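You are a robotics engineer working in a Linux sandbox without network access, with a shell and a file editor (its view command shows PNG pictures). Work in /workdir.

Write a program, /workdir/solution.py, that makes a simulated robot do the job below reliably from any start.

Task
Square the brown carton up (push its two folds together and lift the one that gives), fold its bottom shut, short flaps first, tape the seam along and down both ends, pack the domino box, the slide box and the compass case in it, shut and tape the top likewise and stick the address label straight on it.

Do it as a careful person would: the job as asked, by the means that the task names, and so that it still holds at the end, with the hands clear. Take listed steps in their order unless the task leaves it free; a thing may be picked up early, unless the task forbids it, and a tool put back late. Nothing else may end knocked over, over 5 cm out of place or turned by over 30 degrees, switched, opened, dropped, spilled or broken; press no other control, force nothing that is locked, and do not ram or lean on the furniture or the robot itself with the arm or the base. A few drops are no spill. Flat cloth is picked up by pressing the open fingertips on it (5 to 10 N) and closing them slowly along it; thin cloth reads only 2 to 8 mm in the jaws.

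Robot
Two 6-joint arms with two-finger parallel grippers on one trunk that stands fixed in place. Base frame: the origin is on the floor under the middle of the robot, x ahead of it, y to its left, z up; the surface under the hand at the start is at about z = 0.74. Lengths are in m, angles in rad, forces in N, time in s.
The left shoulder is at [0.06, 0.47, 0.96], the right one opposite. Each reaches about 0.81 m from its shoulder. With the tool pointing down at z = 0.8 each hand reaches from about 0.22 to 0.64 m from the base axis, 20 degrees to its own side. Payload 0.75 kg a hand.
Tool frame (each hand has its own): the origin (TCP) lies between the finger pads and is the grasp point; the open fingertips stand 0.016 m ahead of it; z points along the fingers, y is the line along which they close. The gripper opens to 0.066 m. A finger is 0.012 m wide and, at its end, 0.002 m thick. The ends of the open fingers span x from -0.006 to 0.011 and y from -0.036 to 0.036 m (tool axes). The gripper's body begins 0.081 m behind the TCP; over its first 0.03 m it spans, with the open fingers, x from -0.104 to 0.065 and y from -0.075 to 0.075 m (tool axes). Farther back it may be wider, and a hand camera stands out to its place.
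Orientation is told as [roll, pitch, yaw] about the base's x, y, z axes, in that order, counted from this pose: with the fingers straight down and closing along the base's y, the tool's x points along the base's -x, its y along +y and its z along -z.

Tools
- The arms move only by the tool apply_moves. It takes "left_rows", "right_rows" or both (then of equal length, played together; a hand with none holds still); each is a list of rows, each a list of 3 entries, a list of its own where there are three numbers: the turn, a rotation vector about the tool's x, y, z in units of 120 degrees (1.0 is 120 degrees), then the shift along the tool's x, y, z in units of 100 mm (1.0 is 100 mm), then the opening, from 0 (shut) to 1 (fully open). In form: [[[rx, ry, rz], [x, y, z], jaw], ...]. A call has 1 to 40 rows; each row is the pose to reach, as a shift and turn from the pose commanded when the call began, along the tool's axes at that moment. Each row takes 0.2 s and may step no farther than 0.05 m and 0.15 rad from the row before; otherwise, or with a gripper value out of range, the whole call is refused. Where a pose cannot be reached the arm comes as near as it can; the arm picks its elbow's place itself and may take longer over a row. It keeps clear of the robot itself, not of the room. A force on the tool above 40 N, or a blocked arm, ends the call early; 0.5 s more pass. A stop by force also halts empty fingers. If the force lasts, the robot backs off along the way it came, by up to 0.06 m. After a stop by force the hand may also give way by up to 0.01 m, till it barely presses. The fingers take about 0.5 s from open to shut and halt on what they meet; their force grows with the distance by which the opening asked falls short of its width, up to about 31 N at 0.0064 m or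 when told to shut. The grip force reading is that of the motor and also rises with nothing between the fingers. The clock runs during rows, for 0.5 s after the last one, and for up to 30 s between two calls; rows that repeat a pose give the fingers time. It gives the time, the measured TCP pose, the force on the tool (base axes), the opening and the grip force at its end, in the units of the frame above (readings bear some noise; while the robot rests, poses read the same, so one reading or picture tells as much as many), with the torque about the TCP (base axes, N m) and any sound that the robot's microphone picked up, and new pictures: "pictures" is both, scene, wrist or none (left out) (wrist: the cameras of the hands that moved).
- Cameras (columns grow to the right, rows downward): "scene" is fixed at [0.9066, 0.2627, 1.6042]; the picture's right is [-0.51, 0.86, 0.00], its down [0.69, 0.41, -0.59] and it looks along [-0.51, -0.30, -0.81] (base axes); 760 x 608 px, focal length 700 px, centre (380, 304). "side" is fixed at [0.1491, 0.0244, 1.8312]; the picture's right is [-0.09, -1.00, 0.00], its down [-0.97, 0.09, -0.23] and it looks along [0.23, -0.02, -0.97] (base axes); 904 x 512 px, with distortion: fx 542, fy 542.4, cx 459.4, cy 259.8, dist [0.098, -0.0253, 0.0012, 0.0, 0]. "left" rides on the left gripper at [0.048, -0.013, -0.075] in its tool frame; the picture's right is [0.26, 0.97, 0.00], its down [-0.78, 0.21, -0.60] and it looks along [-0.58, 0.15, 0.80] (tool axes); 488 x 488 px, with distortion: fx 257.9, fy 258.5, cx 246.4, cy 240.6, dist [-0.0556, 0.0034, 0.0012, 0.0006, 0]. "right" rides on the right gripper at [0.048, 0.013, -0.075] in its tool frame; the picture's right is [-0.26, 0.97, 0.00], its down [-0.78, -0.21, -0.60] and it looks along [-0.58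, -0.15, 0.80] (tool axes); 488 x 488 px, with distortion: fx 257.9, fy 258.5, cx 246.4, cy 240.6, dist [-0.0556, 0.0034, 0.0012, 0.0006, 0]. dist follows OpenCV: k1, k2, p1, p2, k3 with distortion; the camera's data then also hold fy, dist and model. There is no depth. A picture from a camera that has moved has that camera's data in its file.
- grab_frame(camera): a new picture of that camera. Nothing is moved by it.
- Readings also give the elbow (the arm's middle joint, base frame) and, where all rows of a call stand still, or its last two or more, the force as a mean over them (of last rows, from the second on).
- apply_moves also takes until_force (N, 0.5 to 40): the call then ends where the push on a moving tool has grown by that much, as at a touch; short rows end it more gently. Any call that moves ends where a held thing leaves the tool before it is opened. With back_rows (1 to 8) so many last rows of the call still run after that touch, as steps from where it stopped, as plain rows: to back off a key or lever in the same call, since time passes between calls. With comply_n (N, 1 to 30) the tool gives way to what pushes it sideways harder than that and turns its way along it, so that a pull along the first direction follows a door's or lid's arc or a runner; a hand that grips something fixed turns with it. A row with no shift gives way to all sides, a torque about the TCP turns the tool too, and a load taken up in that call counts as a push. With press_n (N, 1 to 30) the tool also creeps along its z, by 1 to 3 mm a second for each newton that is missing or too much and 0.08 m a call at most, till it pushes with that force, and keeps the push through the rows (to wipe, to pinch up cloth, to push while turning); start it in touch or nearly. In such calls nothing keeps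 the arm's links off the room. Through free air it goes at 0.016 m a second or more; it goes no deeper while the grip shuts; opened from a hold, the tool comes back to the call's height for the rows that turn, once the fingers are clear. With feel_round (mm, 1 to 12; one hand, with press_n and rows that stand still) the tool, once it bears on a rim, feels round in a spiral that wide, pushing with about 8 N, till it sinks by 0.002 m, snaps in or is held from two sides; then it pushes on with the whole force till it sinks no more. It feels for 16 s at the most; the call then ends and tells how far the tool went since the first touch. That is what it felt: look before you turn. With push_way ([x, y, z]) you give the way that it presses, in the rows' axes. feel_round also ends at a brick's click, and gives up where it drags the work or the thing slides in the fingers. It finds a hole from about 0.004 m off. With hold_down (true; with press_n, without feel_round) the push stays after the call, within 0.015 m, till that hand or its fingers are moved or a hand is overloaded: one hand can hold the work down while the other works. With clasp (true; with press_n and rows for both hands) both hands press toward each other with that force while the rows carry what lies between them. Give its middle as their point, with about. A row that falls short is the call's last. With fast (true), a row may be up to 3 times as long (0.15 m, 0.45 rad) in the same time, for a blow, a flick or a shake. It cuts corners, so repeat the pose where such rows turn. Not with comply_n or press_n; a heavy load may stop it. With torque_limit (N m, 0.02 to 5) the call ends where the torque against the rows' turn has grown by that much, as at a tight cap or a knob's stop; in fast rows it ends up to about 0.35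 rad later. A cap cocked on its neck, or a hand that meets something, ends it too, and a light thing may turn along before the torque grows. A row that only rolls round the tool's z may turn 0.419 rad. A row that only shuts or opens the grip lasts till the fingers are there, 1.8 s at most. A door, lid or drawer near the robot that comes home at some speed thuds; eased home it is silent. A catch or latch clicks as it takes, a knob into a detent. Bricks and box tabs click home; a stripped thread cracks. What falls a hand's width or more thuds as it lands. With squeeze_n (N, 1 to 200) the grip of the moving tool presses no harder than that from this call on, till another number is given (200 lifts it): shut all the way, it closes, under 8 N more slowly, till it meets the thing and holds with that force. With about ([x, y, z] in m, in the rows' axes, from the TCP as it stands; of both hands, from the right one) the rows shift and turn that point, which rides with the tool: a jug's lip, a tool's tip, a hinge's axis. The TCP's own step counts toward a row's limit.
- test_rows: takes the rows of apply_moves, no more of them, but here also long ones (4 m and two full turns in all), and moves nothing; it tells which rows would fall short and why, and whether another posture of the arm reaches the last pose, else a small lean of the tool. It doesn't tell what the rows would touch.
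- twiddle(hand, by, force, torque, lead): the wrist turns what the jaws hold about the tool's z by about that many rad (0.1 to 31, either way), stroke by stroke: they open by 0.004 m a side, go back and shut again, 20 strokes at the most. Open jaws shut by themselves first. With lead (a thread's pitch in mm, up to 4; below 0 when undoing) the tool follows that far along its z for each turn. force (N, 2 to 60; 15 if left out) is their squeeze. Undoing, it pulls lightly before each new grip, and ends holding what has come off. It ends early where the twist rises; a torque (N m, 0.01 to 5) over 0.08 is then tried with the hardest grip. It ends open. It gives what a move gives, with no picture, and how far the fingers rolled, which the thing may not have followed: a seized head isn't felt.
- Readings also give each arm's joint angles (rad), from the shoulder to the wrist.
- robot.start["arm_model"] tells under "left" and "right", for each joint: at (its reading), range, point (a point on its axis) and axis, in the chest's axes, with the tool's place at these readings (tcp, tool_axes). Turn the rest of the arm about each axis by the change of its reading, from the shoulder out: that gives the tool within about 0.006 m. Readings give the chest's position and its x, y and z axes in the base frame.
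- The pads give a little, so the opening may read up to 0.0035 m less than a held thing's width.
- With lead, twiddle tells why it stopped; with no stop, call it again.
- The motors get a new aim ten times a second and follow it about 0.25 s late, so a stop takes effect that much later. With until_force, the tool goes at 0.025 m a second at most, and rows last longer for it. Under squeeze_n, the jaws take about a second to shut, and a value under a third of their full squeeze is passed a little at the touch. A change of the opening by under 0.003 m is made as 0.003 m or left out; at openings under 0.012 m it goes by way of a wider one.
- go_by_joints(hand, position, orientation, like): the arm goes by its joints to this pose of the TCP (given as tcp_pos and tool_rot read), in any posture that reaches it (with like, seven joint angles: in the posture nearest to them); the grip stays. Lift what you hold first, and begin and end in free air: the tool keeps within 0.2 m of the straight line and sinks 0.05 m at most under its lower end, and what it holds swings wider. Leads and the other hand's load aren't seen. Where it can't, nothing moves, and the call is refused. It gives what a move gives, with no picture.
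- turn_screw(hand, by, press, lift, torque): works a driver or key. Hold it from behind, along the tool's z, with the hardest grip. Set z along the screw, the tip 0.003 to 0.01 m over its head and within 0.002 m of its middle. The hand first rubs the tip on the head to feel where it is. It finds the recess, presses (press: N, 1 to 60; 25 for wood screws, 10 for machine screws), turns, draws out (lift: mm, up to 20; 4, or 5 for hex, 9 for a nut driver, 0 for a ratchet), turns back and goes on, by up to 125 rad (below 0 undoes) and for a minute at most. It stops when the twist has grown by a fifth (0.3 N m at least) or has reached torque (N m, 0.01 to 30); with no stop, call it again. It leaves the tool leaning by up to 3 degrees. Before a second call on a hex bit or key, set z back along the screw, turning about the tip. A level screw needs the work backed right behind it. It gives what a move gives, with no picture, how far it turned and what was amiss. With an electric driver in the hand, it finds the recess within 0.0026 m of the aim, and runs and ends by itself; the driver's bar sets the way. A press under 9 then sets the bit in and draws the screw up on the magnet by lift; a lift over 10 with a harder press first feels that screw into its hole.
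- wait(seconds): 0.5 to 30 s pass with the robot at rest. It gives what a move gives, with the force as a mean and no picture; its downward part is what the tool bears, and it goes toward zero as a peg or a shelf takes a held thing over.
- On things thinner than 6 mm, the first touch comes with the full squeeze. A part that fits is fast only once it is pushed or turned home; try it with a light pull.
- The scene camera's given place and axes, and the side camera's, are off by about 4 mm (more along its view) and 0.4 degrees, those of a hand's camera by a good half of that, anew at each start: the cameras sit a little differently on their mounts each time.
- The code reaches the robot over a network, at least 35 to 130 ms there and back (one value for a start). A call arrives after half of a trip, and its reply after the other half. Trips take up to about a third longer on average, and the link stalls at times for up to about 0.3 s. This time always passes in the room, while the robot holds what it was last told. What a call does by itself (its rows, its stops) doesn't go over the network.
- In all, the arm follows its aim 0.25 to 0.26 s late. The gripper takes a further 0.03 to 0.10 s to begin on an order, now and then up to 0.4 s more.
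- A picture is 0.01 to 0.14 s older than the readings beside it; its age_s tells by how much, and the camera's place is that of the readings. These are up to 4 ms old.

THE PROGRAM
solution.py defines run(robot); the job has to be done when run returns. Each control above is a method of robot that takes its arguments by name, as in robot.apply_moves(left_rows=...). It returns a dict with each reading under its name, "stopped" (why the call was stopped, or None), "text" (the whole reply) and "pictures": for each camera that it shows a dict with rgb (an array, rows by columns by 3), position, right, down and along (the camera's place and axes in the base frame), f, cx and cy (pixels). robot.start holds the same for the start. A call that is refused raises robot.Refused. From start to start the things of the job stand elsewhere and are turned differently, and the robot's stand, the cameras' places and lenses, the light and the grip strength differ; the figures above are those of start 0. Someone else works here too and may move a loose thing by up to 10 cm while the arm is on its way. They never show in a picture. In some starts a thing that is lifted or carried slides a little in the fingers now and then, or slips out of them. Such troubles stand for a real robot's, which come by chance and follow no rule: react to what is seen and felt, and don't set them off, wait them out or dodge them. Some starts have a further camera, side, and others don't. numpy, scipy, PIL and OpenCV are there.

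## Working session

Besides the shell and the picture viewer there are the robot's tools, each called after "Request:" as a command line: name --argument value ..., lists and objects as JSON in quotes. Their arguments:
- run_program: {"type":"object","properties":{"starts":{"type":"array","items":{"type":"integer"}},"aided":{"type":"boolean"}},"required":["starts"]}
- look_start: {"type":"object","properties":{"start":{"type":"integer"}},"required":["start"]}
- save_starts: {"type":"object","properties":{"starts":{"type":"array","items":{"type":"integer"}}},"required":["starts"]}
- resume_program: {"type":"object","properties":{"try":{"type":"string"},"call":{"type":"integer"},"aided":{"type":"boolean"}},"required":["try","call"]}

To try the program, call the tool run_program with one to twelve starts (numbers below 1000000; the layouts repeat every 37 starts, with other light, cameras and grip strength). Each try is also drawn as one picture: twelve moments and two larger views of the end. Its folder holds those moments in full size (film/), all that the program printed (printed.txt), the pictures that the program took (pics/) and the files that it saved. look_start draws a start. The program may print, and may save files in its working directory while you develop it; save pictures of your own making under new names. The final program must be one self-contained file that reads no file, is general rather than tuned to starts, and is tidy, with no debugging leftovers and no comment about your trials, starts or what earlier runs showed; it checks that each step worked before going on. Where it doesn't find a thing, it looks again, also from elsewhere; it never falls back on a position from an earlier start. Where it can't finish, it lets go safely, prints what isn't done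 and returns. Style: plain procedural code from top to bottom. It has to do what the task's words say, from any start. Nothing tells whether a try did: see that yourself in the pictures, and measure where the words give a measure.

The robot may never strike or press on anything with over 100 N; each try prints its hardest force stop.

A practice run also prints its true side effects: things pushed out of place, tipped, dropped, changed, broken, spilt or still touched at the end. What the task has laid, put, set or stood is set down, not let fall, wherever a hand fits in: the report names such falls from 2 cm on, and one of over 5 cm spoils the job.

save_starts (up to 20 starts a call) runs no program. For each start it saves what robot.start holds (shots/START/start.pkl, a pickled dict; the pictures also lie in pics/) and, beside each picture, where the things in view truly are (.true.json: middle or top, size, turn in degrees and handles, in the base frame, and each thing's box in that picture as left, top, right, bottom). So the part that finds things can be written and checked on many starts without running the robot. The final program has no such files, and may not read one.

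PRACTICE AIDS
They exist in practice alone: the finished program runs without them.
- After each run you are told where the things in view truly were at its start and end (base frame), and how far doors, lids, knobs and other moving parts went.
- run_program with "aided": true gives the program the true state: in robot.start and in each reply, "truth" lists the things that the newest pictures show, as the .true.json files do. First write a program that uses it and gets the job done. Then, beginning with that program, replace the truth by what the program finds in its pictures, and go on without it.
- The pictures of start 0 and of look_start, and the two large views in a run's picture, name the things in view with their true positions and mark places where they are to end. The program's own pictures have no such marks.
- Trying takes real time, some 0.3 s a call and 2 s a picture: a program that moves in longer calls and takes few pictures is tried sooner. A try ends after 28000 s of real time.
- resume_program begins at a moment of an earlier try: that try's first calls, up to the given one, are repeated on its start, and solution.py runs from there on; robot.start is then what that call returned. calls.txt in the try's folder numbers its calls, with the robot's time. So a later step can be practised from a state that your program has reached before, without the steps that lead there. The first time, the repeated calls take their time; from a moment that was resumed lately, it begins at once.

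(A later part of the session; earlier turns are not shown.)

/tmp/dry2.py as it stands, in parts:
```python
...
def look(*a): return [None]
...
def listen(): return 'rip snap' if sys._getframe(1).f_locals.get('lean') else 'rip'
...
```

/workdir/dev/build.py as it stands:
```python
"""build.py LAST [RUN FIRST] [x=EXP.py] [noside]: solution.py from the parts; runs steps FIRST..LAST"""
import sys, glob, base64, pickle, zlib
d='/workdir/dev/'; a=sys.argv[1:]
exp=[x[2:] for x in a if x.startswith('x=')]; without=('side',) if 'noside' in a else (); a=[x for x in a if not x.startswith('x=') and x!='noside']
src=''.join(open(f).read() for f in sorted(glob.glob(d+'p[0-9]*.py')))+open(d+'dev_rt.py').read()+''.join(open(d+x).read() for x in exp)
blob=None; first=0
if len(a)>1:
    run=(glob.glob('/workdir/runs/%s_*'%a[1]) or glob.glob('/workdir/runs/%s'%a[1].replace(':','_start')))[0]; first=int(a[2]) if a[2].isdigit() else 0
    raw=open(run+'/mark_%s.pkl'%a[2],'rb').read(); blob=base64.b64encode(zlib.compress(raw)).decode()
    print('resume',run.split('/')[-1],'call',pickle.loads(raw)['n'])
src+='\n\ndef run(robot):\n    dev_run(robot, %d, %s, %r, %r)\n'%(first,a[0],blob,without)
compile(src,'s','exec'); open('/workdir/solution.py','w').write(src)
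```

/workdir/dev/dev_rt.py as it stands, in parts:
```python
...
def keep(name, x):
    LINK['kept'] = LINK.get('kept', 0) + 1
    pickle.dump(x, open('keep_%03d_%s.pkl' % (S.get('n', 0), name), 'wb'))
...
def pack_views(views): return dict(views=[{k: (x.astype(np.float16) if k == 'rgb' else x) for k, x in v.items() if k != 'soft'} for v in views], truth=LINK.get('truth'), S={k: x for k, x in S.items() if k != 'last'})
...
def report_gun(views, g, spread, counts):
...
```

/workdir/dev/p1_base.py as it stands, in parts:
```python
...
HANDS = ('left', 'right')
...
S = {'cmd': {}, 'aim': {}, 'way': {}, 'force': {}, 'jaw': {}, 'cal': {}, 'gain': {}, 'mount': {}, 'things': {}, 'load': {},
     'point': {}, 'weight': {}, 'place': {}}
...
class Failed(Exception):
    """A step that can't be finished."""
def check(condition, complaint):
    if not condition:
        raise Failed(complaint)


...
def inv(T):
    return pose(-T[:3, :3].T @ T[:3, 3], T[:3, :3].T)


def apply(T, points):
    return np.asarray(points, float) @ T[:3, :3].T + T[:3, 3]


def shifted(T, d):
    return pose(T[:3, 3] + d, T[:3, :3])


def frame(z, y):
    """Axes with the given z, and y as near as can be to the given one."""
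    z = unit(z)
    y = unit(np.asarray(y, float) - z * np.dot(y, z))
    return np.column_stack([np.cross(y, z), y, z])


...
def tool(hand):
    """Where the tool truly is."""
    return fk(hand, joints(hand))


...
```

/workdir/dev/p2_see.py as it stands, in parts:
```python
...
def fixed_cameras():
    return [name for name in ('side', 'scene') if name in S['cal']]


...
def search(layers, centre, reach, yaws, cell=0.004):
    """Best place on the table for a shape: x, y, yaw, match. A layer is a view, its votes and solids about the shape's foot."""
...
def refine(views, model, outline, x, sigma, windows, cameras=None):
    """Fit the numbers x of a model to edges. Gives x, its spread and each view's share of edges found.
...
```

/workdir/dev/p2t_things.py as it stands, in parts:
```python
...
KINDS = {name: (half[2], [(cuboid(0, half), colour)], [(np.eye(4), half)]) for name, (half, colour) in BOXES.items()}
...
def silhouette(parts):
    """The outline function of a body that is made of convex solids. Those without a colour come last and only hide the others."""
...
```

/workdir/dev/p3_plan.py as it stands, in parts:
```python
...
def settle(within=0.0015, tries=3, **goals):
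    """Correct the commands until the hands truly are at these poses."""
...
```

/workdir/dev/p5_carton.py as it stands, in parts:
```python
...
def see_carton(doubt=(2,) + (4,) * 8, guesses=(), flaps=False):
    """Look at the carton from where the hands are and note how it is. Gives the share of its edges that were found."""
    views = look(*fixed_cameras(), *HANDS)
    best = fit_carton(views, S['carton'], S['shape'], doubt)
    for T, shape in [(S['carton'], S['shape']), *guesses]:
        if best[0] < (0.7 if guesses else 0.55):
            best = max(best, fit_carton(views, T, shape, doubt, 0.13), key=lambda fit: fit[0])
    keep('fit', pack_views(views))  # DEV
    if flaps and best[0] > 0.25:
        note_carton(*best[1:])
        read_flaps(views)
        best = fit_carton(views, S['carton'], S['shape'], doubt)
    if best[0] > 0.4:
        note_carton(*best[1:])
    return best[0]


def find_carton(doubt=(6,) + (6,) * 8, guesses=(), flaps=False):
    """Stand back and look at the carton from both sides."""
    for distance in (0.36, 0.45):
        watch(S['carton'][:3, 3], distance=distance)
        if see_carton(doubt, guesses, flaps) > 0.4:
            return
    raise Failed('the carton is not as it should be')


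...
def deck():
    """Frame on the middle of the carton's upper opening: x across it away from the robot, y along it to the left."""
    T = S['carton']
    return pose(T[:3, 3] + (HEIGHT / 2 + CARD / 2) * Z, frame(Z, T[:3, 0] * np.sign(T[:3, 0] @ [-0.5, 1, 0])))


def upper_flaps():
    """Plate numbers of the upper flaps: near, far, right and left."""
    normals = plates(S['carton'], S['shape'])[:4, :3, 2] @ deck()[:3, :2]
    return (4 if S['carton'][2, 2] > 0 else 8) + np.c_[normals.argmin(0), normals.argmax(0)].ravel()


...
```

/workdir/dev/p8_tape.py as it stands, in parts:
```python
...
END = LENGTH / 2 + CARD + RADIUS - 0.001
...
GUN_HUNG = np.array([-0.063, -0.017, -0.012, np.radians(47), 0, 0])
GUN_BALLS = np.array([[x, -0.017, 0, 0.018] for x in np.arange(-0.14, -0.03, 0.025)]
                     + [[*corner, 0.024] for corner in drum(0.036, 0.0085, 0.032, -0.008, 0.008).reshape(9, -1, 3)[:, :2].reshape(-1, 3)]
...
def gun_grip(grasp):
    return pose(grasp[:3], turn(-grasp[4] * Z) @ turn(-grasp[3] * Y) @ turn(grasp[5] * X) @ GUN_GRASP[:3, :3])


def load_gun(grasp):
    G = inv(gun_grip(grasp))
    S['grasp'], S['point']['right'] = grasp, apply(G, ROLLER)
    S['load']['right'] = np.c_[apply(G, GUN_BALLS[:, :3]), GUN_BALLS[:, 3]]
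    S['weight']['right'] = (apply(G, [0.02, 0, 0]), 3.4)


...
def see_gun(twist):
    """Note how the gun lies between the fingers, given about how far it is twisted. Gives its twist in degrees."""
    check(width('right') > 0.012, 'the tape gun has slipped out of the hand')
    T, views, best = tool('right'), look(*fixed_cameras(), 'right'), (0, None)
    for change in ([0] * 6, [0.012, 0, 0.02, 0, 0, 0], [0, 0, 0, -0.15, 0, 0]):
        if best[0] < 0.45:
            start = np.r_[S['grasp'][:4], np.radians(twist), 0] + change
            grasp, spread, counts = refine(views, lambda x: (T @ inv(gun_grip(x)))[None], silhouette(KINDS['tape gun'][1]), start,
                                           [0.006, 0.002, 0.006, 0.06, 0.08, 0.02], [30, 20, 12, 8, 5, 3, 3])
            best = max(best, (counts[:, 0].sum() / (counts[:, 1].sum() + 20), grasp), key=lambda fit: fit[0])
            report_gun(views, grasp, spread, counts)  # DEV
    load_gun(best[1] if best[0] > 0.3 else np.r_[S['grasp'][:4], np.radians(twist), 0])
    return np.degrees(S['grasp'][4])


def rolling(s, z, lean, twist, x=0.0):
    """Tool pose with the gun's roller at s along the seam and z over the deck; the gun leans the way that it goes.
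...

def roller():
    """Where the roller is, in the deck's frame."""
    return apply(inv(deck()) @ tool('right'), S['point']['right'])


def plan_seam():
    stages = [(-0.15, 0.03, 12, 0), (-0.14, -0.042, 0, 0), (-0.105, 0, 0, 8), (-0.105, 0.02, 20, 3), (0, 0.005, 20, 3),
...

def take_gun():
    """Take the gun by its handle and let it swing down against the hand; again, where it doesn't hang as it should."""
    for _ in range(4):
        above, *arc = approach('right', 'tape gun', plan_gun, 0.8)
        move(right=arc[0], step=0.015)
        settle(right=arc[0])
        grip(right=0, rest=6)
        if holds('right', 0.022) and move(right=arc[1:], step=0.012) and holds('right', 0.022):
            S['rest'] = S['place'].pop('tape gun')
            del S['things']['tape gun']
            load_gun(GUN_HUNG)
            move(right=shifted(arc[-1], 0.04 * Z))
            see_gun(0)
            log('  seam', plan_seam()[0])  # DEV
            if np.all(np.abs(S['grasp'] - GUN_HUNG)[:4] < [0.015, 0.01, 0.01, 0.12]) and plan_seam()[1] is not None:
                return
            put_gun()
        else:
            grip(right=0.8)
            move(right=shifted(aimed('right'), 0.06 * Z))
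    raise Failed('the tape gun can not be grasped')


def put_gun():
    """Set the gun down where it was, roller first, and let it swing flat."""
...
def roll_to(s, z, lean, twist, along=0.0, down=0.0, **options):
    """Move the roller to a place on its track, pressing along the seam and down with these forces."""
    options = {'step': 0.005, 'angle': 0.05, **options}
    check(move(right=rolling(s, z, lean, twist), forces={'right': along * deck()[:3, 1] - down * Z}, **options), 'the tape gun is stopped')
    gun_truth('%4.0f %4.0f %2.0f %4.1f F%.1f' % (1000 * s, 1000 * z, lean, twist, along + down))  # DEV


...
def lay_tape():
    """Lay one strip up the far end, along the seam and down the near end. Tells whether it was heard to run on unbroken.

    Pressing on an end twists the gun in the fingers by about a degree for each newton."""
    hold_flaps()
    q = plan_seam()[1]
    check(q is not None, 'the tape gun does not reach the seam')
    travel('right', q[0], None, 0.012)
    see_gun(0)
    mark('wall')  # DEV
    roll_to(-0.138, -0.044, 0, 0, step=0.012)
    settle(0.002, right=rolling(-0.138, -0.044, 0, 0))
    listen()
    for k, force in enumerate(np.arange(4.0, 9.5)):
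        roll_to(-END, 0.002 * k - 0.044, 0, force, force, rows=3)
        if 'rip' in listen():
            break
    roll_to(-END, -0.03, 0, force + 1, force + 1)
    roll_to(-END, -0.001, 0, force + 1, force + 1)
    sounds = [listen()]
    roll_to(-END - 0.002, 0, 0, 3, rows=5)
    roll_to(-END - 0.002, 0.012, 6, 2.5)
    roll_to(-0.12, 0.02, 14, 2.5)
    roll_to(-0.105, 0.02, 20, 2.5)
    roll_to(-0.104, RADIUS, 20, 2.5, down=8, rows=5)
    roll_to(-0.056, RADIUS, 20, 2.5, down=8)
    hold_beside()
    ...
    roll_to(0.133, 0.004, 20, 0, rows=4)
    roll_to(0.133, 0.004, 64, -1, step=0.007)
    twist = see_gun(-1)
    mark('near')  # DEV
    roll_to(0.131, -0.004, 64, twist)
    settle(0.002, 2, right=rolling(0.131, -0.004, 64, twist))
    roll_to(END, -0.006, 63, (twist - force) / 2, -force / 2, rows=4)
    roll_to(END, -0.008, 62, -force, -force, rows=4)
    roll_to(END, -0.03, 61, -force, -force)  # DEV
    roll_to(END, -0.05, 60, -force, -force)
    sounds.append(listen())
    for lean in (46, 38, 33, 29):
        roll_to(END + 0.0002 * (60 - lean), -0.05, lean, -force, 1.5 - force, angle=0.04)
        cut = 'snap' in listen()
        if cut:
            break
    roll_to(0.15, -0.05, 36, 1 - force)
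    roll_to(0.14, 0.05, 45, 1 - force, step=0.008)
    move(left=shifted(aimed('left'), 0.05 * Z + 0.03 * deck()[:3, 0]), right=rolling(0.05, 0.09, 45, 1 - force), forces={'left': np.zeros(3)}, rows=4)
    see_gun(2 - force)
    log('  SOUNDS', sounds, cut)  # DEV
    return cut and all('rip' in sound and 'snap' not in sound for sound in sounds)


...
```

```bash
cd /workdir/dev; cat p7_fold.py; cat /tmp/g2.py; cat /tmp/dry2.py
```

```text
# --------------------------------------------------- setting the carton up

def at_folds(F, spread, angle, slid=0.0, depth=None):
    """Both tools at the folds of the carton that lay flat at F, slid along itself and opened by an angle (degrees).

    The right hand's outer fingertip is on the fold, or on the wall at a depth below it.
    """
    a, u = np.radians(angle), F[:3, 0]

    def finger(x, z, lean, y):
        R = frame(-Z * np.cos(np.radians(lean)) + u * np.sin(np.radians(lean)), -u)
        return pose(apply(F, [x + slid - FOLD, 0, z]) - R @ [0.002, -y, 0.016], R)

    x, z, share = spread + LENGTH + BREADTH * np.cos(a) + CARD * np.sin(a), BREADTH * np.sin(a), min(1, angle / 60)
    return (finger(-spread - CARD * np.sin(a), 0.003, max(24, angle - 48), 0.002),
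            finger(x, max(0.007, z + 0.002 - 0.008 * share), -9 - 9 * share, 0.033) if depth is None
            else finger(x - depth / np.tan(max(a, np.radians(65))), z + 2 * CARD - depth, -25, 0.033))


def slide_of(F):
    """How far the carton is pushed along itself while it opens, to stay in the right arm's reach."""
    return max(0.03, F[1, 3] + 0.085)


def hold_wall(wall, roll, along, depth=0.084, skew=0):
    """Tool pose that pinches a wall, by way of the open flap at the end to which its y points."""
    return wall @ tip([along, HEIGHT / 2 + FLAP - depth, 0], rot(Z, skew * np.sign(along)) @ frame(-Y, roll * Z))


def plan_standing():
    """The best way for the right hand to take the open carton by its upper wall and stand it bottom up."""
    square = np.r_[np.pi / 2, S['shape'][1:]]
    before = plates(S['carton'], S['shape'])
    wall = 0 if before[0, 2, 3] > before[2, 2, 3] else 2
    before, after = before[wall], plates(np.eye(4), square)[wall]
    hanging = before @ inv(after)
    goal = min((on_table(planar(*STAND, yaw), 0, square) for yaw in (ALONG, -ALONG)), key=lambda T: gap(T, hanging)[1])
    way = [on_table(between(hanging, goal, t), 0.025, square) for t in np.linspace(0, 1, int(gap(hanging, goal)[1] / 0.25) + 3)]
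    paths = [[hold_wall(before, roll, along, depth, skew) for depth, skew in ((-0.015, -15), (0.04, -8), (0.084, 0))]
             + [hold_wall(T @ after, roll, along) for T in way + [goal]]
             + [hold_wall(goal @ after, roll, along, depth, skew) for depth, skew in ((0.04, -8), (-0.012, -18))]
             for roll in (1, -1) for along in np.array([0.04, 0.06, 0.075]) * -np.sign(before[1, 0])]
    return paths, goal


def push(rows=4, **forces):
    """Change the forces with which the hands press."""
    return move(forces=forces, rows=rows)


def slide_flat():
    """Drag the flat carton to its site, under the fingertips of both hands."""
    goal = S['flat site']

    def prepare():
        start, paths = flat_place(), []
        for hand in HANDS:
            holds_ = [tip([SIGN[hand] * x, 0, 0], rot(Z, swing_) @ frame(rot(Y, SIGN[hand] * lean) @ -Z, roll * Y))
                      for x, lean, swing_ in ((0.12, 0, 0), (0.12, 12, 0), (0.15, 12, 0), (0.155, 20, -30 * SIGN[hand])) for roll in (1, -1)]
            options = [[shifted(F @ H, z * Z) for F, z in ((start, 0.05), (start, 0.007), (goal, 0.007), (goal, 0.05))] for H in holds_]
            paths.append(enter(hand, options, obstacles(['table', 'carton']), 1))
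        return paths

    for _ in range(4):
        distance, angle = gap(flat_place(), goal)
        if distance < 0.007 and angle < 0.04:
            return
        paths = meet_carton(prepare, np.zeros(9))
        move(*(path[1] for path in paths), step=0.01)
        push(left=-6 * Z, right=-6 * Z)
        ends = [goal @ inv(flat_place()) @ path[1] for path in paths]
        push(3, **{hand: min(2.5, 150 * gap(path[1], end)[0]) * unit(end[:3, 3] - path[1][:3, 3]) - 6 * Z
                   for hand, path, end in zip(HANDS, paths, ends)})
        move(*ends, step=0.007)
        move(*(shifted(end, 0.06 * Z) for end in ends), forces={hand: np.zeros(3) for hand in HANDS}, step=0.012)
        note_carton(goal @ inv(flat_place()) @ S['carton'])
        if see_carton(np.zeros(9)) < 0.45:
            find_carton(np.zeros(9))
    raise Failed('the flat carton does not slide')


def opened(F, slid, angle):
    """Pose and shape of the carton that lay flat at F."""
    a = np.radians(angle)
    return lying(*apply(F, [slid + BREADTH / 2 * (np.cos(a) - 1), 0, 0])[:2], yaw_of(F), a), np.r_[a, np.zeros(8)]


def open_folds(F, first, last, slide, depth):
    """Push the folds together from one angle to another, the harder the flatter the carton still is."""
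    for low, high, force, down in ((0, 15, 14, 4), (15, 28, 13, 2), (28, 45, 7, 0), (45, 65, 3, 0), (65, 90, 2, 0)):
        angles = np.linspace(max(low, first), min(high, last), 5)[1:]
        if first < high and low < last:
            way = [at_folds(F, 0, a, slide * np.clip((a - 15) / 55, 0, 1), depth) for a in angles]
            move(*map(list, zip(*way)), step=0.008, forces={'left': force * F[:3, 0] - down * Z, 'right': -force * F[:3, 0]})
    peek()  # DEV


def square_up():
    """Push the two folds together and lift the right one; then bend the corners past square so that they stay."""
    for _ in range(7):
        angle = 0 if S['shape'][0] < 0.15 else np.degrees(S['shape'][0])
        depth = 0.02 if angle > 16 else None
        if angle > 66:
            return
        if angle == 0:
            slide_flat()

        def laid():
            return flat_place() @ pose([BREADTH / 2 * (1 - np.cos(S['shape'][0])), 0, 0])

        def prepare():
            left, right = at_folds(laid(), 0.009, angle, 0, depth)
            away = 0.02 * laid()[:3, 0] * (angle > 16)
            return [enter(hand, [[shifted(T, 0.06 * Z + way), shifted(T, 0.017 * Z + way / 2), T]], obstacles(['table', 'carton']), jaw, 0.008)
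                    for hand, T, way, jaw in zip(HANDS, (left, right), (0 * away, away), (0, 1))]

        paths = meet_carton(prepare, np.r_[3 * (angle > 0), np.zeros(8)])
        F = laid()
        u, slide = F[:3, 0], slide_of(F) * (depth is None)
        for k, step, within in ((1, 0.015, 0.001), (2, 0.006, 0.0007)):
            move(*(path[k] for path in paths), step=step)
            settle(within, **{hand: path[k] for hand, path in zip(HANDS, paths)})
        for force in (3, 14) if angle < 15 else (2,):
            move(*at_folds(F, 0, angle, 0, depth), step=0.004, rows=5, forces={'left': force * u - 4 * Z * (angle < 15), 'right': -force * u})
        open_folds(F, angle, 90 if depth else 80, slide, depth)
        if depth:
            move(right=at_folds(F, 0, 90, 0, 0.028)[1], forces={'right': -10 * Z - 2 * u}, rows=5)
        else:
            move(right=[at_folds(F, (80 - a) / 1500, a, slide)[1] for a in (70, 55, 40, 28)], forces={'right': np.zeros(3)}, step=0.012)
        peek()  # DEV
        move(left=shifted(aimed('left'), 0.02 * Z - 0.025 * u), forces={'left': np.zeros(3)}, step=0.01)
        move(left=shifted(aimed('left'), 0.14 * Z - 0.06 * u))
        for angles, force in (((97, 104, 110), 10), ((117, 124, 132), 5), ((120, 108, 96), 0)) if depth else ():
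            move(right=[at_folds(F, 0, a, 0, 0.028)[1] for a in angles], step=0.008, forces={'right': -force * Z})
        move(right=shifted(aimed('right'), 0.02 * u + 0.05 * Z), step=0.01)
        note_carton(*opened(F, slide, 76 if depth else 24))
        find_carton((12,) + (2,) * 8, [opened(F, slide / 2, a) for a in (2, 24, 40, 58, 100)])
    raise Failed('the carton does not stay open')


def stand_up():
    """Stand the open carton on the edges of its top flaps."""
    for _ in range(3):
        if S['carton'][2, 2] > 0.9:
            return
        park('left')
        (path,) = meet_carton(lambda: [enter('right', plan_standing()[0], obstacles(['carton']), 0.5, 0.012)])
        fallen, goal = (S['carton'], S['shape']), plan_standing()[1]
        move(right=path[1:3], step=0.012)
        settle(right=path[2])
        grip(right=0)
        if move(right=path[3], step=0.01) and move(right=path[4:-3], step=0.015, angle=0.06):
            move(right=path[-3], step=0.005)
        peek()  # DEV
        grip(right=0.4)
        move(right=path[-2:], step=0.012)
        note_carton(goal)
        find_carton((8,) + (4,) * 8, [fallen])
    raise Failed('the carton does not stand')


# ------------------------------------------------------ shutting the flaps

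def own_side(hand):
    """The deck, turned so that its y points to the hand's end."""
    return deck() @ pose(R=rot(Z, 90 + 90 * SIGN[hand]))


def on_short(hand, roll, angle, lean, radius=0.048, x=0.0):
    """Fingertips on the outside of the short flap at the hand's end, side by side across the carton."""
    a, R = np.radians(angle), frame(rot(X, -lean) @ -Z, roll * X)
    normal = np.array([0, np.cos(a), np.sin(a)])
    point = np.array([x, (LENGTH + CARD) / 2 - radius * np.sin(a), radius * np.cos(a) - 1.5 * CARD])
    return own_side(hand) @ tip(point + normal * (CARD / 2 + 0.0055 * abs(normal @ R[:, 0])), R)


def on_long(hand, roll, lean, angle):
    """Closed fingertips on the outside of a long flap: the near one for the right hand, the far one for the left."""
    a, R = np.radians(angle), rot(Z, np.interp(angle, [0, 50], [-15, 0])) @ frame(rot(X, -lean) @ -Z, roll * X)
    point = [(BREADTH + CARD) / 2 - 0.056 * np.sin(a) + 0.005 * np.cos(a), 0.02, 0.056 * np.cos(a) + 0.006 * np.sin(a) - CARD / 2]
    return own_side(hand) @ tip(point, R)


def forked(hand, radius, leans):
    """Ways to pinch a hand's long flap at a radius from its hinge, bend it in, ease it back and leave it."""
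    first = long_flap(hand)[1]
    stages = [(first, 0.06), (first, radius)] + [(a, radius) for a in np.linspace(first, 56, 4)[1:]] + [(25, radius), (25, 0.085)]
    return [[own_side(hand) @ pose([(BREADTH + CARD) / 2, 0, -CARD / 2], rot(Y, -a)) @ tip([0, 0.078, r], frame(rot(X, -lean) @ -Z, roll * X))
             for a, r in stages] for lean in leans for roll in (1, -1)]


def long_flap(hand):
    """The plate number of a hand's long flap, and its angle in degrees."""
    flap = upper_flaps()[int(hand == 'left')]
    return flap, np.degrees(S['shape'][flap - 3])


def fold_first_flap():
    """Hold the near wall with the left hand, and square the corners by folding in the right short flap."""
    def prepare():
        wall = deck() @ pose([-(BREADTH + CARD) / 2, 0, -(HEIGHT + CARD) / 2], np.column_stack([Y, Z, X]))
        wall[:3, 3] = plates(S['carton'], S['shape'])[upper_flaps()[0] % 4, :3, 3]
        paths = [[hold_wall(wall, roll, 0.05, depth) for depth in (-0.015, 0.04, 0.084)] for roll in (1, -1)]
        return [enter('left', paths, obstacles(['carton']), 0.5, 0.012)]

    (pinch,) = meet_carton(prepare)
    near, _, right, _ = upper_flaps()
    move(left=pinch[1:], step=0.012)
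    settle(left=pinch[2])
    grip(left=0)
    shape = np.r_[np.pi / 2, S['shape'][1:]]
    square = plates(S['carton'], S['shape'])[near % 4] @ inv(plates(np.eye(4), shape)[near % 4])
    goal = planar(*SITE, min((ALONG, -ALONG), key=lambda yaw: abs(wrap(yaw - yaw_of(square)))), square[2, 3])
    change = goal @ inv(planar(*square[:2, 3], yaw_of(square), square[2, 3]))
    move(left=[shifted(pinch[2], 0.004 * Z), shifted(change @ pinch[2], 0.004 * Z), change @ pinch[2]], step=0.008, angle=0.05)
    note_carton(change @ square, shape)
    peek()  # DEV
    stages = [(a, 40, 0.055, 0.028) for a in (-38, -10, 5, 25)] + [(45, 42, 0.053, 0.02), (70, 44, 0.05, 0.008)]
    paths = [[on_short('right', roll, *stage) for stage in stages + [(a, 44, 0.045) for a in (90, 110, 120)]] for roll in (1, -1)]
    path = enter('right', paths, around(right, right % 4), 1, 0.012, 14)
    move(right=path[1:6], step=0.0055)
    move(right=path[6:], jaws={'right': 0.5}, step=0.006)
    peek()  # DEV
    call('wait', seconds=8)
    move(right=path[-2:3:-1] + [shifted(path[4], 0.04 * Z - 0.02 * deck()[:3, 1])], step=0.012)
    set_flaps([right], [75])
    grip(left=0.5)
    move(left=change @ pinch[0], step=0.02)
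    peek()  # DEV


def press_long_flap(hand):
    """Push a hand's long flap down, and keep the carton on the table by it."""
    flap, angle = long_flap(hand)
    paths = [[on_long(hand, roll, lean, a) for a in np.linspace(angle - 26, 90, 9)] for lean in (48, 40, 33) for roll in (1, -1)]
    path = enter(hand, paths, around(flap, flap % 4), 0, 0.008, 14)
    move(**{hand: path[1:]}, step=0.006)
    push(**{hand: -15 * Z})
    set_flaps([flap], [90])
    peek()  # DEV


def release_long_flaps():
    call('wait', seconds=10)
    move(*(shifted(aimed(hand), 0.07 * Z - 0.03 * SIGN[hand] * Y) for hand in HANDS), forces={hand: np.zeros(3) for hand in HANDS}, step=0.01)
    set_flaps(upper_flaps()[:2], [53, 53])


def fold_other_flaps():
    """Fold in the left short flap, then the long flaps over both short ones. One hand always holds the carton.

    The right hand pinches the near flap so deep that its inner finger keeps the right short flap down.
    """
    near, far, right, left = upper_flaps()

    def prepare():
        shorts = [[on_short('left', roll, a, 48, 0.05, 0.02) for a in (-28, 0, 20, 45, 70, 90, 108)] for roll in (1, -1)]
        return [enter('left', shorts, around(left, left % 4), 0, 0.012, 14),
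                enter('right', forked('right', -0.002, [40]), obstacles(['carton']), 0.4, 0.008)]

    short, fork = meet_carton(prepare, (3,) + (8,) * 8)
    move(right=fork[1], step=0.01)
    grip(right=0)
    move(left=short[1:], step=0.006)
    move(right=fork[2:5], step=0.006, angle=0.05)
    peek()  # DEV
    move(left=[short[-2], shifted(short[-2], 0.06 * Z + 0.06 * deck()[:3, 1])], step=0.012)
    set_flaps([near, right, left], [50, 90, 90])
    see_carton((2,) + (6,) * 8)
    pinch = enter('left', forked('left', 0.035, [52, 58, 64]), obstacles(['carton']), 0.4, 0.008)
    move(left=pinch[1], step=0.01)
    grip(left=0)
    move(left=pinch[2:5], step=0.006, angle=0.05)
    set_flaps([far], [50])
    peek()  # DEV
    for hand, path, flap in (('right', fork, near), ('left', pinch, far)):
        move(**{hand: path[5]}, step=0.006, angle=0.05)
        grip(**{hand: 0.4})
        peek()  # DEV
        move(**{hand: path[6]}, step=0.01)
        set_flaps([flap], [27])
        see_carton((2,) + (6,) * 8)
        press_long_flap(hand)
    release_long_flaps()


def shut_flaps():
    glance()
    clear_zone(site_zone())
    for _ in range(6):
        near, far, right, left = np.degrees(S['shape'][upper_flaps() - 3])
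        check(max(near, far) < 38 or min(right, left) > 70, 'a short flap is not under the long ones')
        if min(near, far) > 42:
            return
        if right < 45:
            fold_first_flap()
        elif gap(deck(), planar(*SITE, 0, deck()[2, 3]))[0] > 0.025 or abs(yaw_of(deck())) > 0.17:
            turn_carton(SITE, ALONG)
            continue
        elif max(near, far) < 38:
            fold_other_flaps()
        else:
            for hand in HANDS if far > near else HANDS[::-1]:
                see_carton()
                press_long_flap(hand)
            release_long_flaps()
        find_carton((4,) + (6,) * 8, flaps=True)
    raise Failed('the flaps do not stay folded')
exec(open('/workdir/dev/off.py').read())
PLATE=np.array([[x,y,z] for x,y in ((-0.024,0.012),(0.075,0.012),(0.147,-0.045),(0.141,-0.058),(-0.024,-0.04)) for z in (-0.028,-0.025)])
def sil(parts):
    o=silhouette(parts); hull=ConvexHull(PLATE)
    def outline(poses,v,window):
        b,l,ow,al,c=o(poses,v,window)
        return b,l,ow,al,c
    return o
def nothing(rgb): return np.zeros(rgb.shape[:-1],bool)
def true_roller(T):
    t = true_pose('tape gun'); D=inv(deck())
    c, h = apply(inv(T), t['centre'] + off()), apply(inv(T), t['handles'][0] + off())
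    v = c - h; yaw = np.arctan2(v[1], v[0]) - np.arctan2(0.017, 0.093); pit = np.arctan2(-v[2], np.hypot(v[0], v[1]))
    return apply(D @ T @ pose(c, turn([0, 0, yaw]) @ turn([0, pit, 0])), ROLLER)
parts=KINDS['tape gun'][1]+[(PLATE,None)]
for run in ('069:2','073:2','074:2','075:2'):
  for f in sorted(glob.glob('/workdir/runs/%s/keep_*_gun.pkl'%run.replace(':','_start'))):
    n=int(f.split('_')[-2]); K=kept(run,n); views=K['views']; T=K['T']; out='%s %d'%(run,n)
    if not true_pose('tape gun'): continue
    g0=S.get('grasp',GUN_HUNG); tw=np.round(np.degrees(K['g'][4])/4)*4; Ts=[v['T'].copy() for v in views]
    for sd in (0,0.003):
        t0=time.time()
        x,sp,c=refine(views,lambda x:(shifted(T,x[6:])@inv(gun_grip(x[:6])))[None],silhouette(parts),np.r_[g0[:4],np.radians(tw),0,0,0,0],[0.006,0.002,0.006,0.06,0.06,0.02,sd,sd,sd],[30,20,12,8,5,3,3],lambda x:Ts[:-1]+[shifted(Ts[-1],x[6:])])
        G=T@inv(gun_grip(x[:6])); tr=true_roller(G)
        out+=' | %s %s e%s %s %.2f'%(np.round(x[:3]*1000).astype(int),np.degrees(x[3:5]).round().astype(int),np.round((apply(inv(deck())@G,ROLLER)-tr)*1000).astype(int),np.round((apply(inv(deck())@shifted(G,x[6:]),ROLLER)-tr)*1000).astype(int) if sd else '',c[:,0].sum()/(c[:,1].sum()+20))
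    print(' '.join(out.split()),'%.1fs'%(time.time()-t0))
exec(open('/workdir/dev/sim.py').read())
def layout(s):
    T={}
    for k in starts():
        if k%37==s:
            for n,t in things(k).items(): T.setdefault(n,t)
    return T
def flat_of(T):
    if 'brown carton' in T: c=T['brown carton']; a=np.radians(c['yaw']); p=np.array(c['centre'][:2])
    else:
        c=T['brown carton front top flap']; a=np.arctan2(c['axis'][1],c['axis'][0]); p=np.array(c['pivot'][:2])-0.048*np.array([-np.sin(a),np.cos(a)])
    return np.r_[p+0.075*np.array([np.cos(a),np.sin(a)]),a]
def P_(t): return planar(*t['centre'][:2],np.radians(t['yaw']),t['centre'][2])
def see_carton(*a,**k): return 1
def look(*a): return [None]
def glance(): pass
def peek(*a,**k): pass
def watch_gun(*a): pass
def pack_views(v): return {}
def sharpen(*a): return None
def see_gun(t): return t
def gun_truth(*a): pass
def mark(*a): pass
def listen(): return 'rip snap' if sys._getframe(1).f_locals.get('lean') else 'rip'
def see_label(r): return np.array([-0.034,0,0,0.1])
def holds(*a): return True
def find_thing(name,views,regions):
    T=S['place'].get(name, S.get('rest'))
    if name=='tape gun': T=pose([*regions[0][0],T[2,3]],T[:3,:3])
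    note_thing(name,T); return T
LINES=[]
def log(*a,**k): LINES.append(' '.join(map(str,a)))
S0=pickle.dumps(S)
for s in map(int,sys.argv[2:]):
    S.clear(); S.update(pickle.loads(S0)); r=fake_at('009','cal'); S['place']={}; LINK['quiet']=2; LINES.clear(); T=layout(s); t0=time.time()
    for h in HANDS: S['force'].setdefault(h,np.zeros(3))
    S['things']={'board':([pose([0.74, 0, 0.84], rot(Y, 30))], [np.array([0.07, 0.4, 0.2])])}
    T.setdefault('blue tape gun',{'centre':[0.45,T['compass case']['centre'][1]+0.15,0.769],'yaw':10})
    for n in KINDS: note_thing(n,P_(T[TRUE_NAME.get(n,n)]))
    note_carton(lying(*flat_of(T),FLAT[0]),FLAT)
    feet = np.vstack([block_corners(*S['things'][name]).reshape(-1, 3)[:, :2] for name in S['place']]); lo=feet.min(0)-0.01; hi=feet.max(0)+0.06
    S['table']=ConvexHull([[0.25,lo[1]],[0.25,hi[1]],[0.8,hi[1]],[0.8,lo[1]]]).equations
    try:
        for k in range(2,15): STEPS[k][1](); LINES.append('STEP %d'%k)
        res='ok'
    except Failed as e: res='step %d %s'%(k,traceback.format_exc()[-330:] if sys.argv[1]=='v' else e)
    low=[l.split()[1][0]+'-'+l.split()[2]+':'+l.split()[3] for l in LINES if l.startswith('  enter') and float(l.split()[3])<0.1]
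    print(s,res,'t=%.0f'%r.t,'cpu %.0f'%(time.time()-t0),*low)
    if sys.argv[1]=='v': print(' | '.join(' '.join(l.split()) for l in LINES).replace('enter ',''))
```

```bash
cd /workdir/dev; python3 - <<'E'
import re
p=open('p8_tape.py').read()
def rep(a,b):
    global p
    assert p.count(a)==1,(a,p.count(a)); p=p.replace(a,b)
rep('''    T, views, best = tool('right'), look(*fixed_cameras(), 'right'), (0, None)
    for change in ([0] * 6, [0.012, 0, 0.02, 0, 0, 0], [0, 0, 0, -0.15, 0, 0]):
        if best[0] < 0.45:
            start = np.r_[S['grasp'][:4], np.radians(twist), 0] + change
            grasp, spread, counts = refine(views, lambda x: (T @ inv(gun_grip(x)))[None], silhouette(KINDS['tape gun'][1]), start,
                                           [0.006, 0.002, 0.006, 0.06, 0.08, 0.02], [30, 20, 12, 8, 5, 3, 3])
            best = max(best, (counts[:, 0].sum() / (counts[:, 1].sum() + 20), grasp), key=lambda fit: fit[0])
            report_gun(views, grasp, spread, counts)  # DEV
    load_gun(best[1] if best[0] > 0.3 else np.r_[S['grasp'][:4], np.radians(twist), 0])
''','''    T, views, best = tool('right'), look(*fixed_cameras(), 'right'), (0, None)
    *fixed, own = [v['T'] for v in views]
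    expected = np.r_[S['grasp'][:4], np.radians(twist), 0]
    for change in ([0] * 6, [0.012, 0, 0.02, 0, 0, 0], [0, 0, 0, -0.15, 0, 0]):
        if best[0] < 0.3:
            x, spread, counts = refine(views, lambda x: (shifted(T, x[6:]) @ inv(gun_grip(x[:6])))[None],
                                       silhouette(KINDS['tape gun'][1] + [(GUN_PLATE, None)]), np.r_[expected + change, 0, 0, 0],
                                       [0.006, 0.002, 0.006, 0.06, 0.06, 0.02] + [0.003] * 3, [30, 20, 12, 8, 5, 3, 3],
                                       lambda x: fixed + [shifted(own, x[6:])])
            best = max(best, (counts[:, 0].sum() / (counts[:, 1].sum() + 20), x[:6]), key=lambda fit: fit[0])
            report_gun(views, x[:6], spread, counts)  # DEV
    load_gun(best[1] if best[0] > 0.25 else expected)
''')
rep('''GUN_BALLS = np''','''GUN_PLATE = np.array([[x, y, z] for x, y in ((-0.024, 0.012), (0.075, 0.012), (0.147, -0.045), (0.141, -0.058), (-0.024, -0.04))
                      for z in (-0.028, -0.025)])
GUN_BALLS = np''')
rep('''def roller():
    """Where the roller is, in the deck's frame."""
    return apply(inv(deck()) @ tool('right'), S['point']['right'])


''','')
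rep('''    roll_to(-0.138, -0.044, 0, 0, step=0.012)
    settle(0.002, right=rolling(-0.138, -0.044, 0, 0))''','''    roll_to(-0.138, -0.04, 0, 0, step=0.012)
    settle(0.002, right=rolling(-0.138, -0.04, 0, 0))''')
rep("0.002 * k - 0.044, 0, force, force, rows=3)","0.0015 * k - 0.04, 0, force, force, rows=3)")
rep("    roll_to(-END, -0.03, 0, force + 1, force + 1)\n","    roll_to(-END, -0.027, 0, force + 1, force + 1)\n")
rep('''    roll_to(END, -0.03, 61, -force, -force)  # DEV
    roll_to(END, -0.05, 60, -force, -force)
    sounds.append(listen())
    for lean in (46, 38, 33, 29):
        roll_to(END + 0.0002 * (60 - lean), -0.05, lean, -force, 1.5 - force, angle=0.04)
        cut = 'snap' in listen()
        if cut:
            break
    roll_to(0.15, -0.05, 36, 1 - force)
''','''    roll_to(END, -0.03, 61, -force, -force)
    sounds.append(listen())
    roll_to(END, -0.04, 60, -force, -force)
    for lean in (46, 38, 33, 29):
        roll_to(END + 0.0002 * (60 - lean), -0.04, lean, -force, 1.5 - force, angle=0.04)
        cut = 'snap' in listen()
        if cut:
            break
    roll_to(0.15, -0.04, 36, 1 - force)
''')
rep('''    take_gun()
    lay_tape()
    put_gun()
    find_carton((1,) + (3,) * 8)
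    keep('tape', pack_views(look(*fixed_cameras(), *HANDS)))  # DEV
    check(np.all(S['shape'][upper_flaps()[:2] - 3] > np.radians(80)), 'the tape does not hold the flaps')''','''    for _ in range(3):
        take_gun()
        whole = lay_tape()
        put_gun()
        find_carton((1,) + (3,) * 8)
        keep('tape', pack_views(look(*fixed_cameras(), *HANDS)))  # DEV
        if whole and np.all(S['shape'][upper_flaps()[:2] - 3] > np.radians(80)):
            return
    raise Failed('the tape does not run along the whole seam')''')
open('p8_tape.py','w').write(p)
E
sed -n '/^def dev_run/,$p' dev_rt.py | head -5; cat lg.sh; ls /workdir/runs | tail -5; du -sh /workdir/runs; df -h /workdir | tail -1; nproc; free -g | head -2
grep -h -A60 "MARK wall" /workdir/runs/075*/log.txt | cut -c1-150 | head -60
```

```text
def dev_run(robot, first, last, resume=None, without=()):
    import zlib
    LINK.update(quiet=2, without=without)
    try:
        if resume:
#!/bin/bash
# lg.sh FROM-PATTERN [width] [run glob] [grep -v pattern]: logs of the newest run, from a pattern on
n=$(ls /workdir/runs | tail -1 | cut -c1-3)
for d in /workdir/runs/${3:-$n}*; do echo "#### $(basename $d)"; sed -n "/${1:-.}/,\$p" $d/log.txt | grep -v "^== MARK\|^  File\|^    [~^ ]*$\|^$\|${4:-XXX}" | sed 's/^ *//; s/  */ /g; s/, /,/g; s/bottom /b/; s/top /t/; s/corner /c/; s/tilt /T/; s/yaw /y/; s/\b0\.\([0-9]\)/.\1/g' | cut -c1-${2:-130}; done
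071_start2
072_start2
073_start2
074_start2
075_start2
3.4G	/workdir/runs
/dev/vda        252G  5.2G   76G   7% /
2
               total        used        free      shared  buff/cache   available
Mem:               3           0           3           0           0           3
== MARK wall 740
   -138  -44  0  0.0 F0.0 [   1 -140  -45] tw -0.1 p 0.9 tilt 91 F [-3  2 -4] w21.8 
   -125  -44  0  4.0 F4.0 [   3 -126  -48] tw 5.3 p 1.0 tilt 90 F [ 5 -7 -4] w22.8 
   -125  -42  0  5.0 F5.0 [   4 -125  -46] tw 7.2 p 1.6 tilt 90 F [-5 -2 -5] w23.3 rip
   -125  -30  0  6.0 F6.0 [   4 -126  -36] tw 8.5 p 1.1 tilt 89 F [-2 -4 -6] w24.0 rip
   -125   -1  0  6.0 F6.0 [   1 -127  -11] tw 9.6 p 1.1 tilt 88 F [ 1 -7 -7] w24.7 rip
   -127    0  0  3.0 F0.0 [   4 -126   -8] tw 2.3 p 2.0 tilt 91 F [ 6 -4 -4] w22.1 
   -127   12  6  2.5 F0.0 [   8 -126    5] tw 1.2 p 2.8 tilt 92 F [ 7 -4 -3] w21.8 
   -120   20 14  2.5 F0.0 [   6 -115   12] tw 0.4 p 2.7 tilt 91 F [ 7 -2 -2] w21.8 
   -105   20 20  2.5 F0.0 [   6 -102   13] tw 1.0 p 2.2 tilt 91 F [ 7 -1 -2] w21.8 
   -104   12 20  2.5 F8.0 [   8 -101   13] tw 0.0 p 1.3 tilt 90 F [ 2  0 13] w21.6 rip
    -56   12 20  2.5 F8.0 [  1 -66  12] tw 1.5 p 1.3 tilt 90 F [ 4 -1  5] w21.6 rip
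  enter left hold_beside 0.42 0
    105   12 20  3.0 F8.0 [-1 81 12] tw 5.1 p 0.7 tilt 89 F [-3 -2  5] w22.6 rip, rip, rip, rip, rip
    134   12 20  3.0 F7.0 [  2 153  -6] tw -1.1 p 2.5 tilt 91 F [-1  0 -4] w21.8 rip
    133    4 20  0.0 F0.0 [  4 135  -4] tw -1.0 p 2.5 tilt 92 F [ 3  1 -4] w21.6 
    133    4 64 -1.0 F0.0 [  1 130  -1] tw -0.8 p 2.5 tilt 90 F [-5 -5 -4] w21.8 
  GUN [-72 -16 -18] [48.7  0.4  0.8] at [ -2 126   0] true [  0 130  -1] lean 64 F [-5 -5 -4] w21.8 78/131 38/63 55/143 
== MARK near 778
    131   -4 64  0.4 F0.0 [  1 137  -7] tw -0.3 p 0.8 tilt 90 F [-5 -5 -3] w21.8 
    125   -6 63 -2.3 F-2.5 [  1 126 -13] tw -3.9 p 0.2 tilt 89 F [ 7  7 -6] w22.8 
    125   -8 62 -5.0 F-5.0 [ -7 127 -16] tw -6.5 p -4.5 tilt 94 F [ 6  9 -7] w23.5 rip
    125  -30 61 -5.0 F-5.0 [ -8 128 -33] tw -7.3 p -4.5 tilt 94 F [ 1  6 -3] w23.5 rip
    125  -50 60 -5.0 F-5.0 [-10 128 -51] tw -6.9 p -5.4 tilt 94 F [ 0  6 -3] w23.5 rip, snap, rip
    128  -50 46 -5.0 F-3.5 [-12 128 -54] tw -7.2 p -5.4 tilt 93 F [ 5  6 -7] w23.5 
    130  -50 38 -5.0 F-3.5 [-13 131 -52] tw -7.2 p -6.5 tilt 92 F [ 5  7 -6] w23.5 snap
    150  -50 36 -4.0 F0.0 [-11 156 -52] tw -5.5 p -5.7 tilt 93 F [-4 -3 -5] w22.8 
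    140   50 45 -4.0 F0.0 [-11 150  44] tw -5.9 p -5.1 tilt 93 F [-5 -4 -5] w22.8 
  GUN [-71 -15 -17] [44.  -5.4  0.2] at [-5 53 84] true [-6 56 82] lean 44 F [ 6  4 -3] w22.8 53/134 85/153 17/127 
  GUN [-71 -15 -16] [43.9 -5.8 -0.5] at [-5 53 84] true [-6 56 82] lean 44 F [ 6  4 -3] w22.8 53/132 96/153 16/130 
  GUN [-71 -15 -17] [43.8 -5.3  0.1] at [-6 52 84] true [-6 56 82] lean 44 F [ 6  4 -3] w22.8 50/136 91/152 16/129 
  SOUNDS ['heard: ripheard: rip', 'heard: ripheard: ripheard: rip, rip, rip, rip, ripheard: rip', 'heard: ripheard: ripheard: rip, snap, rip'] True
  THING tape gun     [ 0.363 -0.352] 2 err [-2.2 -0.7] 0.9 spread [0.2 0.2] 7/81 88/159 181/248
  FIT [ 0.362 -0.015  0.788] yaw -23 89,89,89,88,88,89,90,90,87 0.41 48/189 94/184 91/192 62/143 err [ 1 -1 -1] dev [1 0 1]
  FIT [ 0.362 -0.015  0.788] yaw -23 89,89,89,88,88,89,90,90,87 0.41 48/189 94/184 91/192 62/143 err [ 1 -1 -1] dev [1 0 1]
STEP 12 taping its top done t=1167 real 231 
== MARK 13 820
  THING label        [0.478 0.359] -90 err [-1.9  0.8] 0.4 spread [0.3 0.2] 36/43 64/89 61/97
  THING label        [0.478 0.359] -90 err [-2.   0.7] -0.1 spread [2.6 0.2] 67/96
  LABEL [-32.7   2.5   0.3   5.9] 38/39 80/80 1/86 [ 0. -0.  1.] 0.3
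== MARK label 838
  enter left stick_label 0.46 0
  FIT [ 0.362 -0.012  0.79 ] yaw -23 88,89,89,88,88,89,90,90,87 0.31 33/137 74/174 11/38 9/35 err [2 2 1] dev [0 1 1]
  FIT [ 0.362 -0.012  0.79 ] yaw -23 88,89,89,88,88,89,90,90,87 0.31 33/137 74/174 11/38 9/35 err [2 2 1] dev [0 1 1]
  LABEL [-33.1   3.8   0.3   5.1] 43/45 64/65 0/85 [ 1. -1.  1.] 0.6
     T address label [0.374, 0.022, 0.848] yaw -113.0 tilt 2 [0.839, 0.857]
     T label feeder [0.511, 0.357, 0.777] yaw -90.0 tilt 0 [0.74, 0.815]
     C [0.385, 0.058, 0.79] yaw -23.0 tilt 90 corner 88 88 bottom ?,?,?,? top 90,90,90,90
  enter right stick_label 0.46 1
  FIT [ 0.355 -0.012  0.789] yaw -23 88,89,89,88,88,89,90,90,87 0.39 46/189 84/183 87/167 61/158 err [0 0 0] dev [1 1 2]
  FIT [ 0.355 -0.012  0.789] yaw -23 89,89,89,88,88,89,90,90,87 0.39 48/189 87/183 88/168 59/158 err [0 0 0] dev [1 1 2]
  FIT [ 0.354 -0.013  0.788] yaw -23 89,89,89,88,88,89,90,90,87 0.40 49/189 85/183 87/172 74/174 err [ 0 -1 -1] dev [1 1 2]
  FIT [ 0.354 -0.013  0.788] yaw -23 89,89,89,88,88,89,90,90,87 0.40 50/189 88/183 87/171 72/174 err [ 0 -1 -1] dev [1 1 2]
     T address label [0.366, 0.024, 0.84] yaw -113.0 tilt 0 [0.839, 0.84]
     T label feeder [0.511, 0.357, 0.777] yaw -90.0 tilt 0 [0.74, 0.815]
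     C [0.379, 0.06, 0.79] yaw -23.0 tilt 90 corner 88 88 bottom 90,?,?,? top 90,90,90,90
STEP 13 labelling done t=1258 real 129 
== MARK 14 885
  THING tape gun     [ 0.363 -0.352] 2 err [-2.2 -0.7] 0.9 spread [0.1 0.1] 8/83 91/160 212/270
  THING tape gun     [ 0.363 -0.352] 2 err [-2.3 -0.7] 0.9 spread [0.1 0.1] 205/270
```

```bash
cd /workdir/runs; grep -h "FIT" 0[4-7]*/log.txt | python3 -c "
import sys,re,numpy as np
R=[]
for l in sys.stdin:
    m=re.search(r'yaw \S+ (\S+) (0\.\d\d) .*err \[(.*?)\] dev \[(.*?)\]',l)
    if m: R.append((float(m[2]),np.abs(np.array(m[3].split(),int)).max(),np.array(m[4].split(),int).max()))
R=np.array(R)
for lo in np.arange(0,1,0.05):
    k=(R[:,0]>=lo)&(R[:,0]<lo+0.05)
    if k.any(): print('%.2f'%lo,k.sum(),'bad pos',(R[k,1]>5).sum(),'bad dev',(R[k,2]>12).sum())
"; cd /workdir/dev; python3 build.py 14; python3 /tmp/dry2.py n 9
```

```text
0.00 5 bad pos 5 bad dev 5
0.05 22 bad pos 22 bad dev 22
0.10 11 bad pos 11 bad dev 11
0.15 7 bad pos 7 bad dev 7
0.20 4 bad pos 4 bad dev 2
0.25 3 bad pos 3 bad dev 3
0.30 16 bad pos 12 bad dev 12
0.35 9 bad pos 1 bad dev 5
0.40 19 bad pos 1 bad dev 3
0.45 17 bad pos 1 bad dev 5
0.50 27 bad pos 1 bad dev 11
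0.55 26 bad pos 2 bad dev 4
0.60 24 bad pos 0 bad dev 8
0.65 14 bad pos 0 bad dev 3
0.70 11 bad pos 0 bad dev 2
0.75 14 bad pos 0 bad dev 0
0.80 25 bad pos 0 bad dev 0
0.85 8 bad pos 0 bad dev 0
9 ok t=872 cpu 13 r-square_up:-0.24 l-turn_over:-0.02
```

```bash
cd /workdir/dev; sed -i 's/    if best\[0\] > 0.4:/    if best[0] > 0.35:/; s/if see_carton(doubt, guesses, flaps) > 0.4:/if see_carton(doubt, guesses, flaps) > 0.35:/' p5_carton.py; grep -n "0.35" p5_carton.py; python3 build.py 14
```

```text
80:    if best[0] > 0.35:
89:        if see_carton(doubt, guesses, flaps) > 0.35:
```

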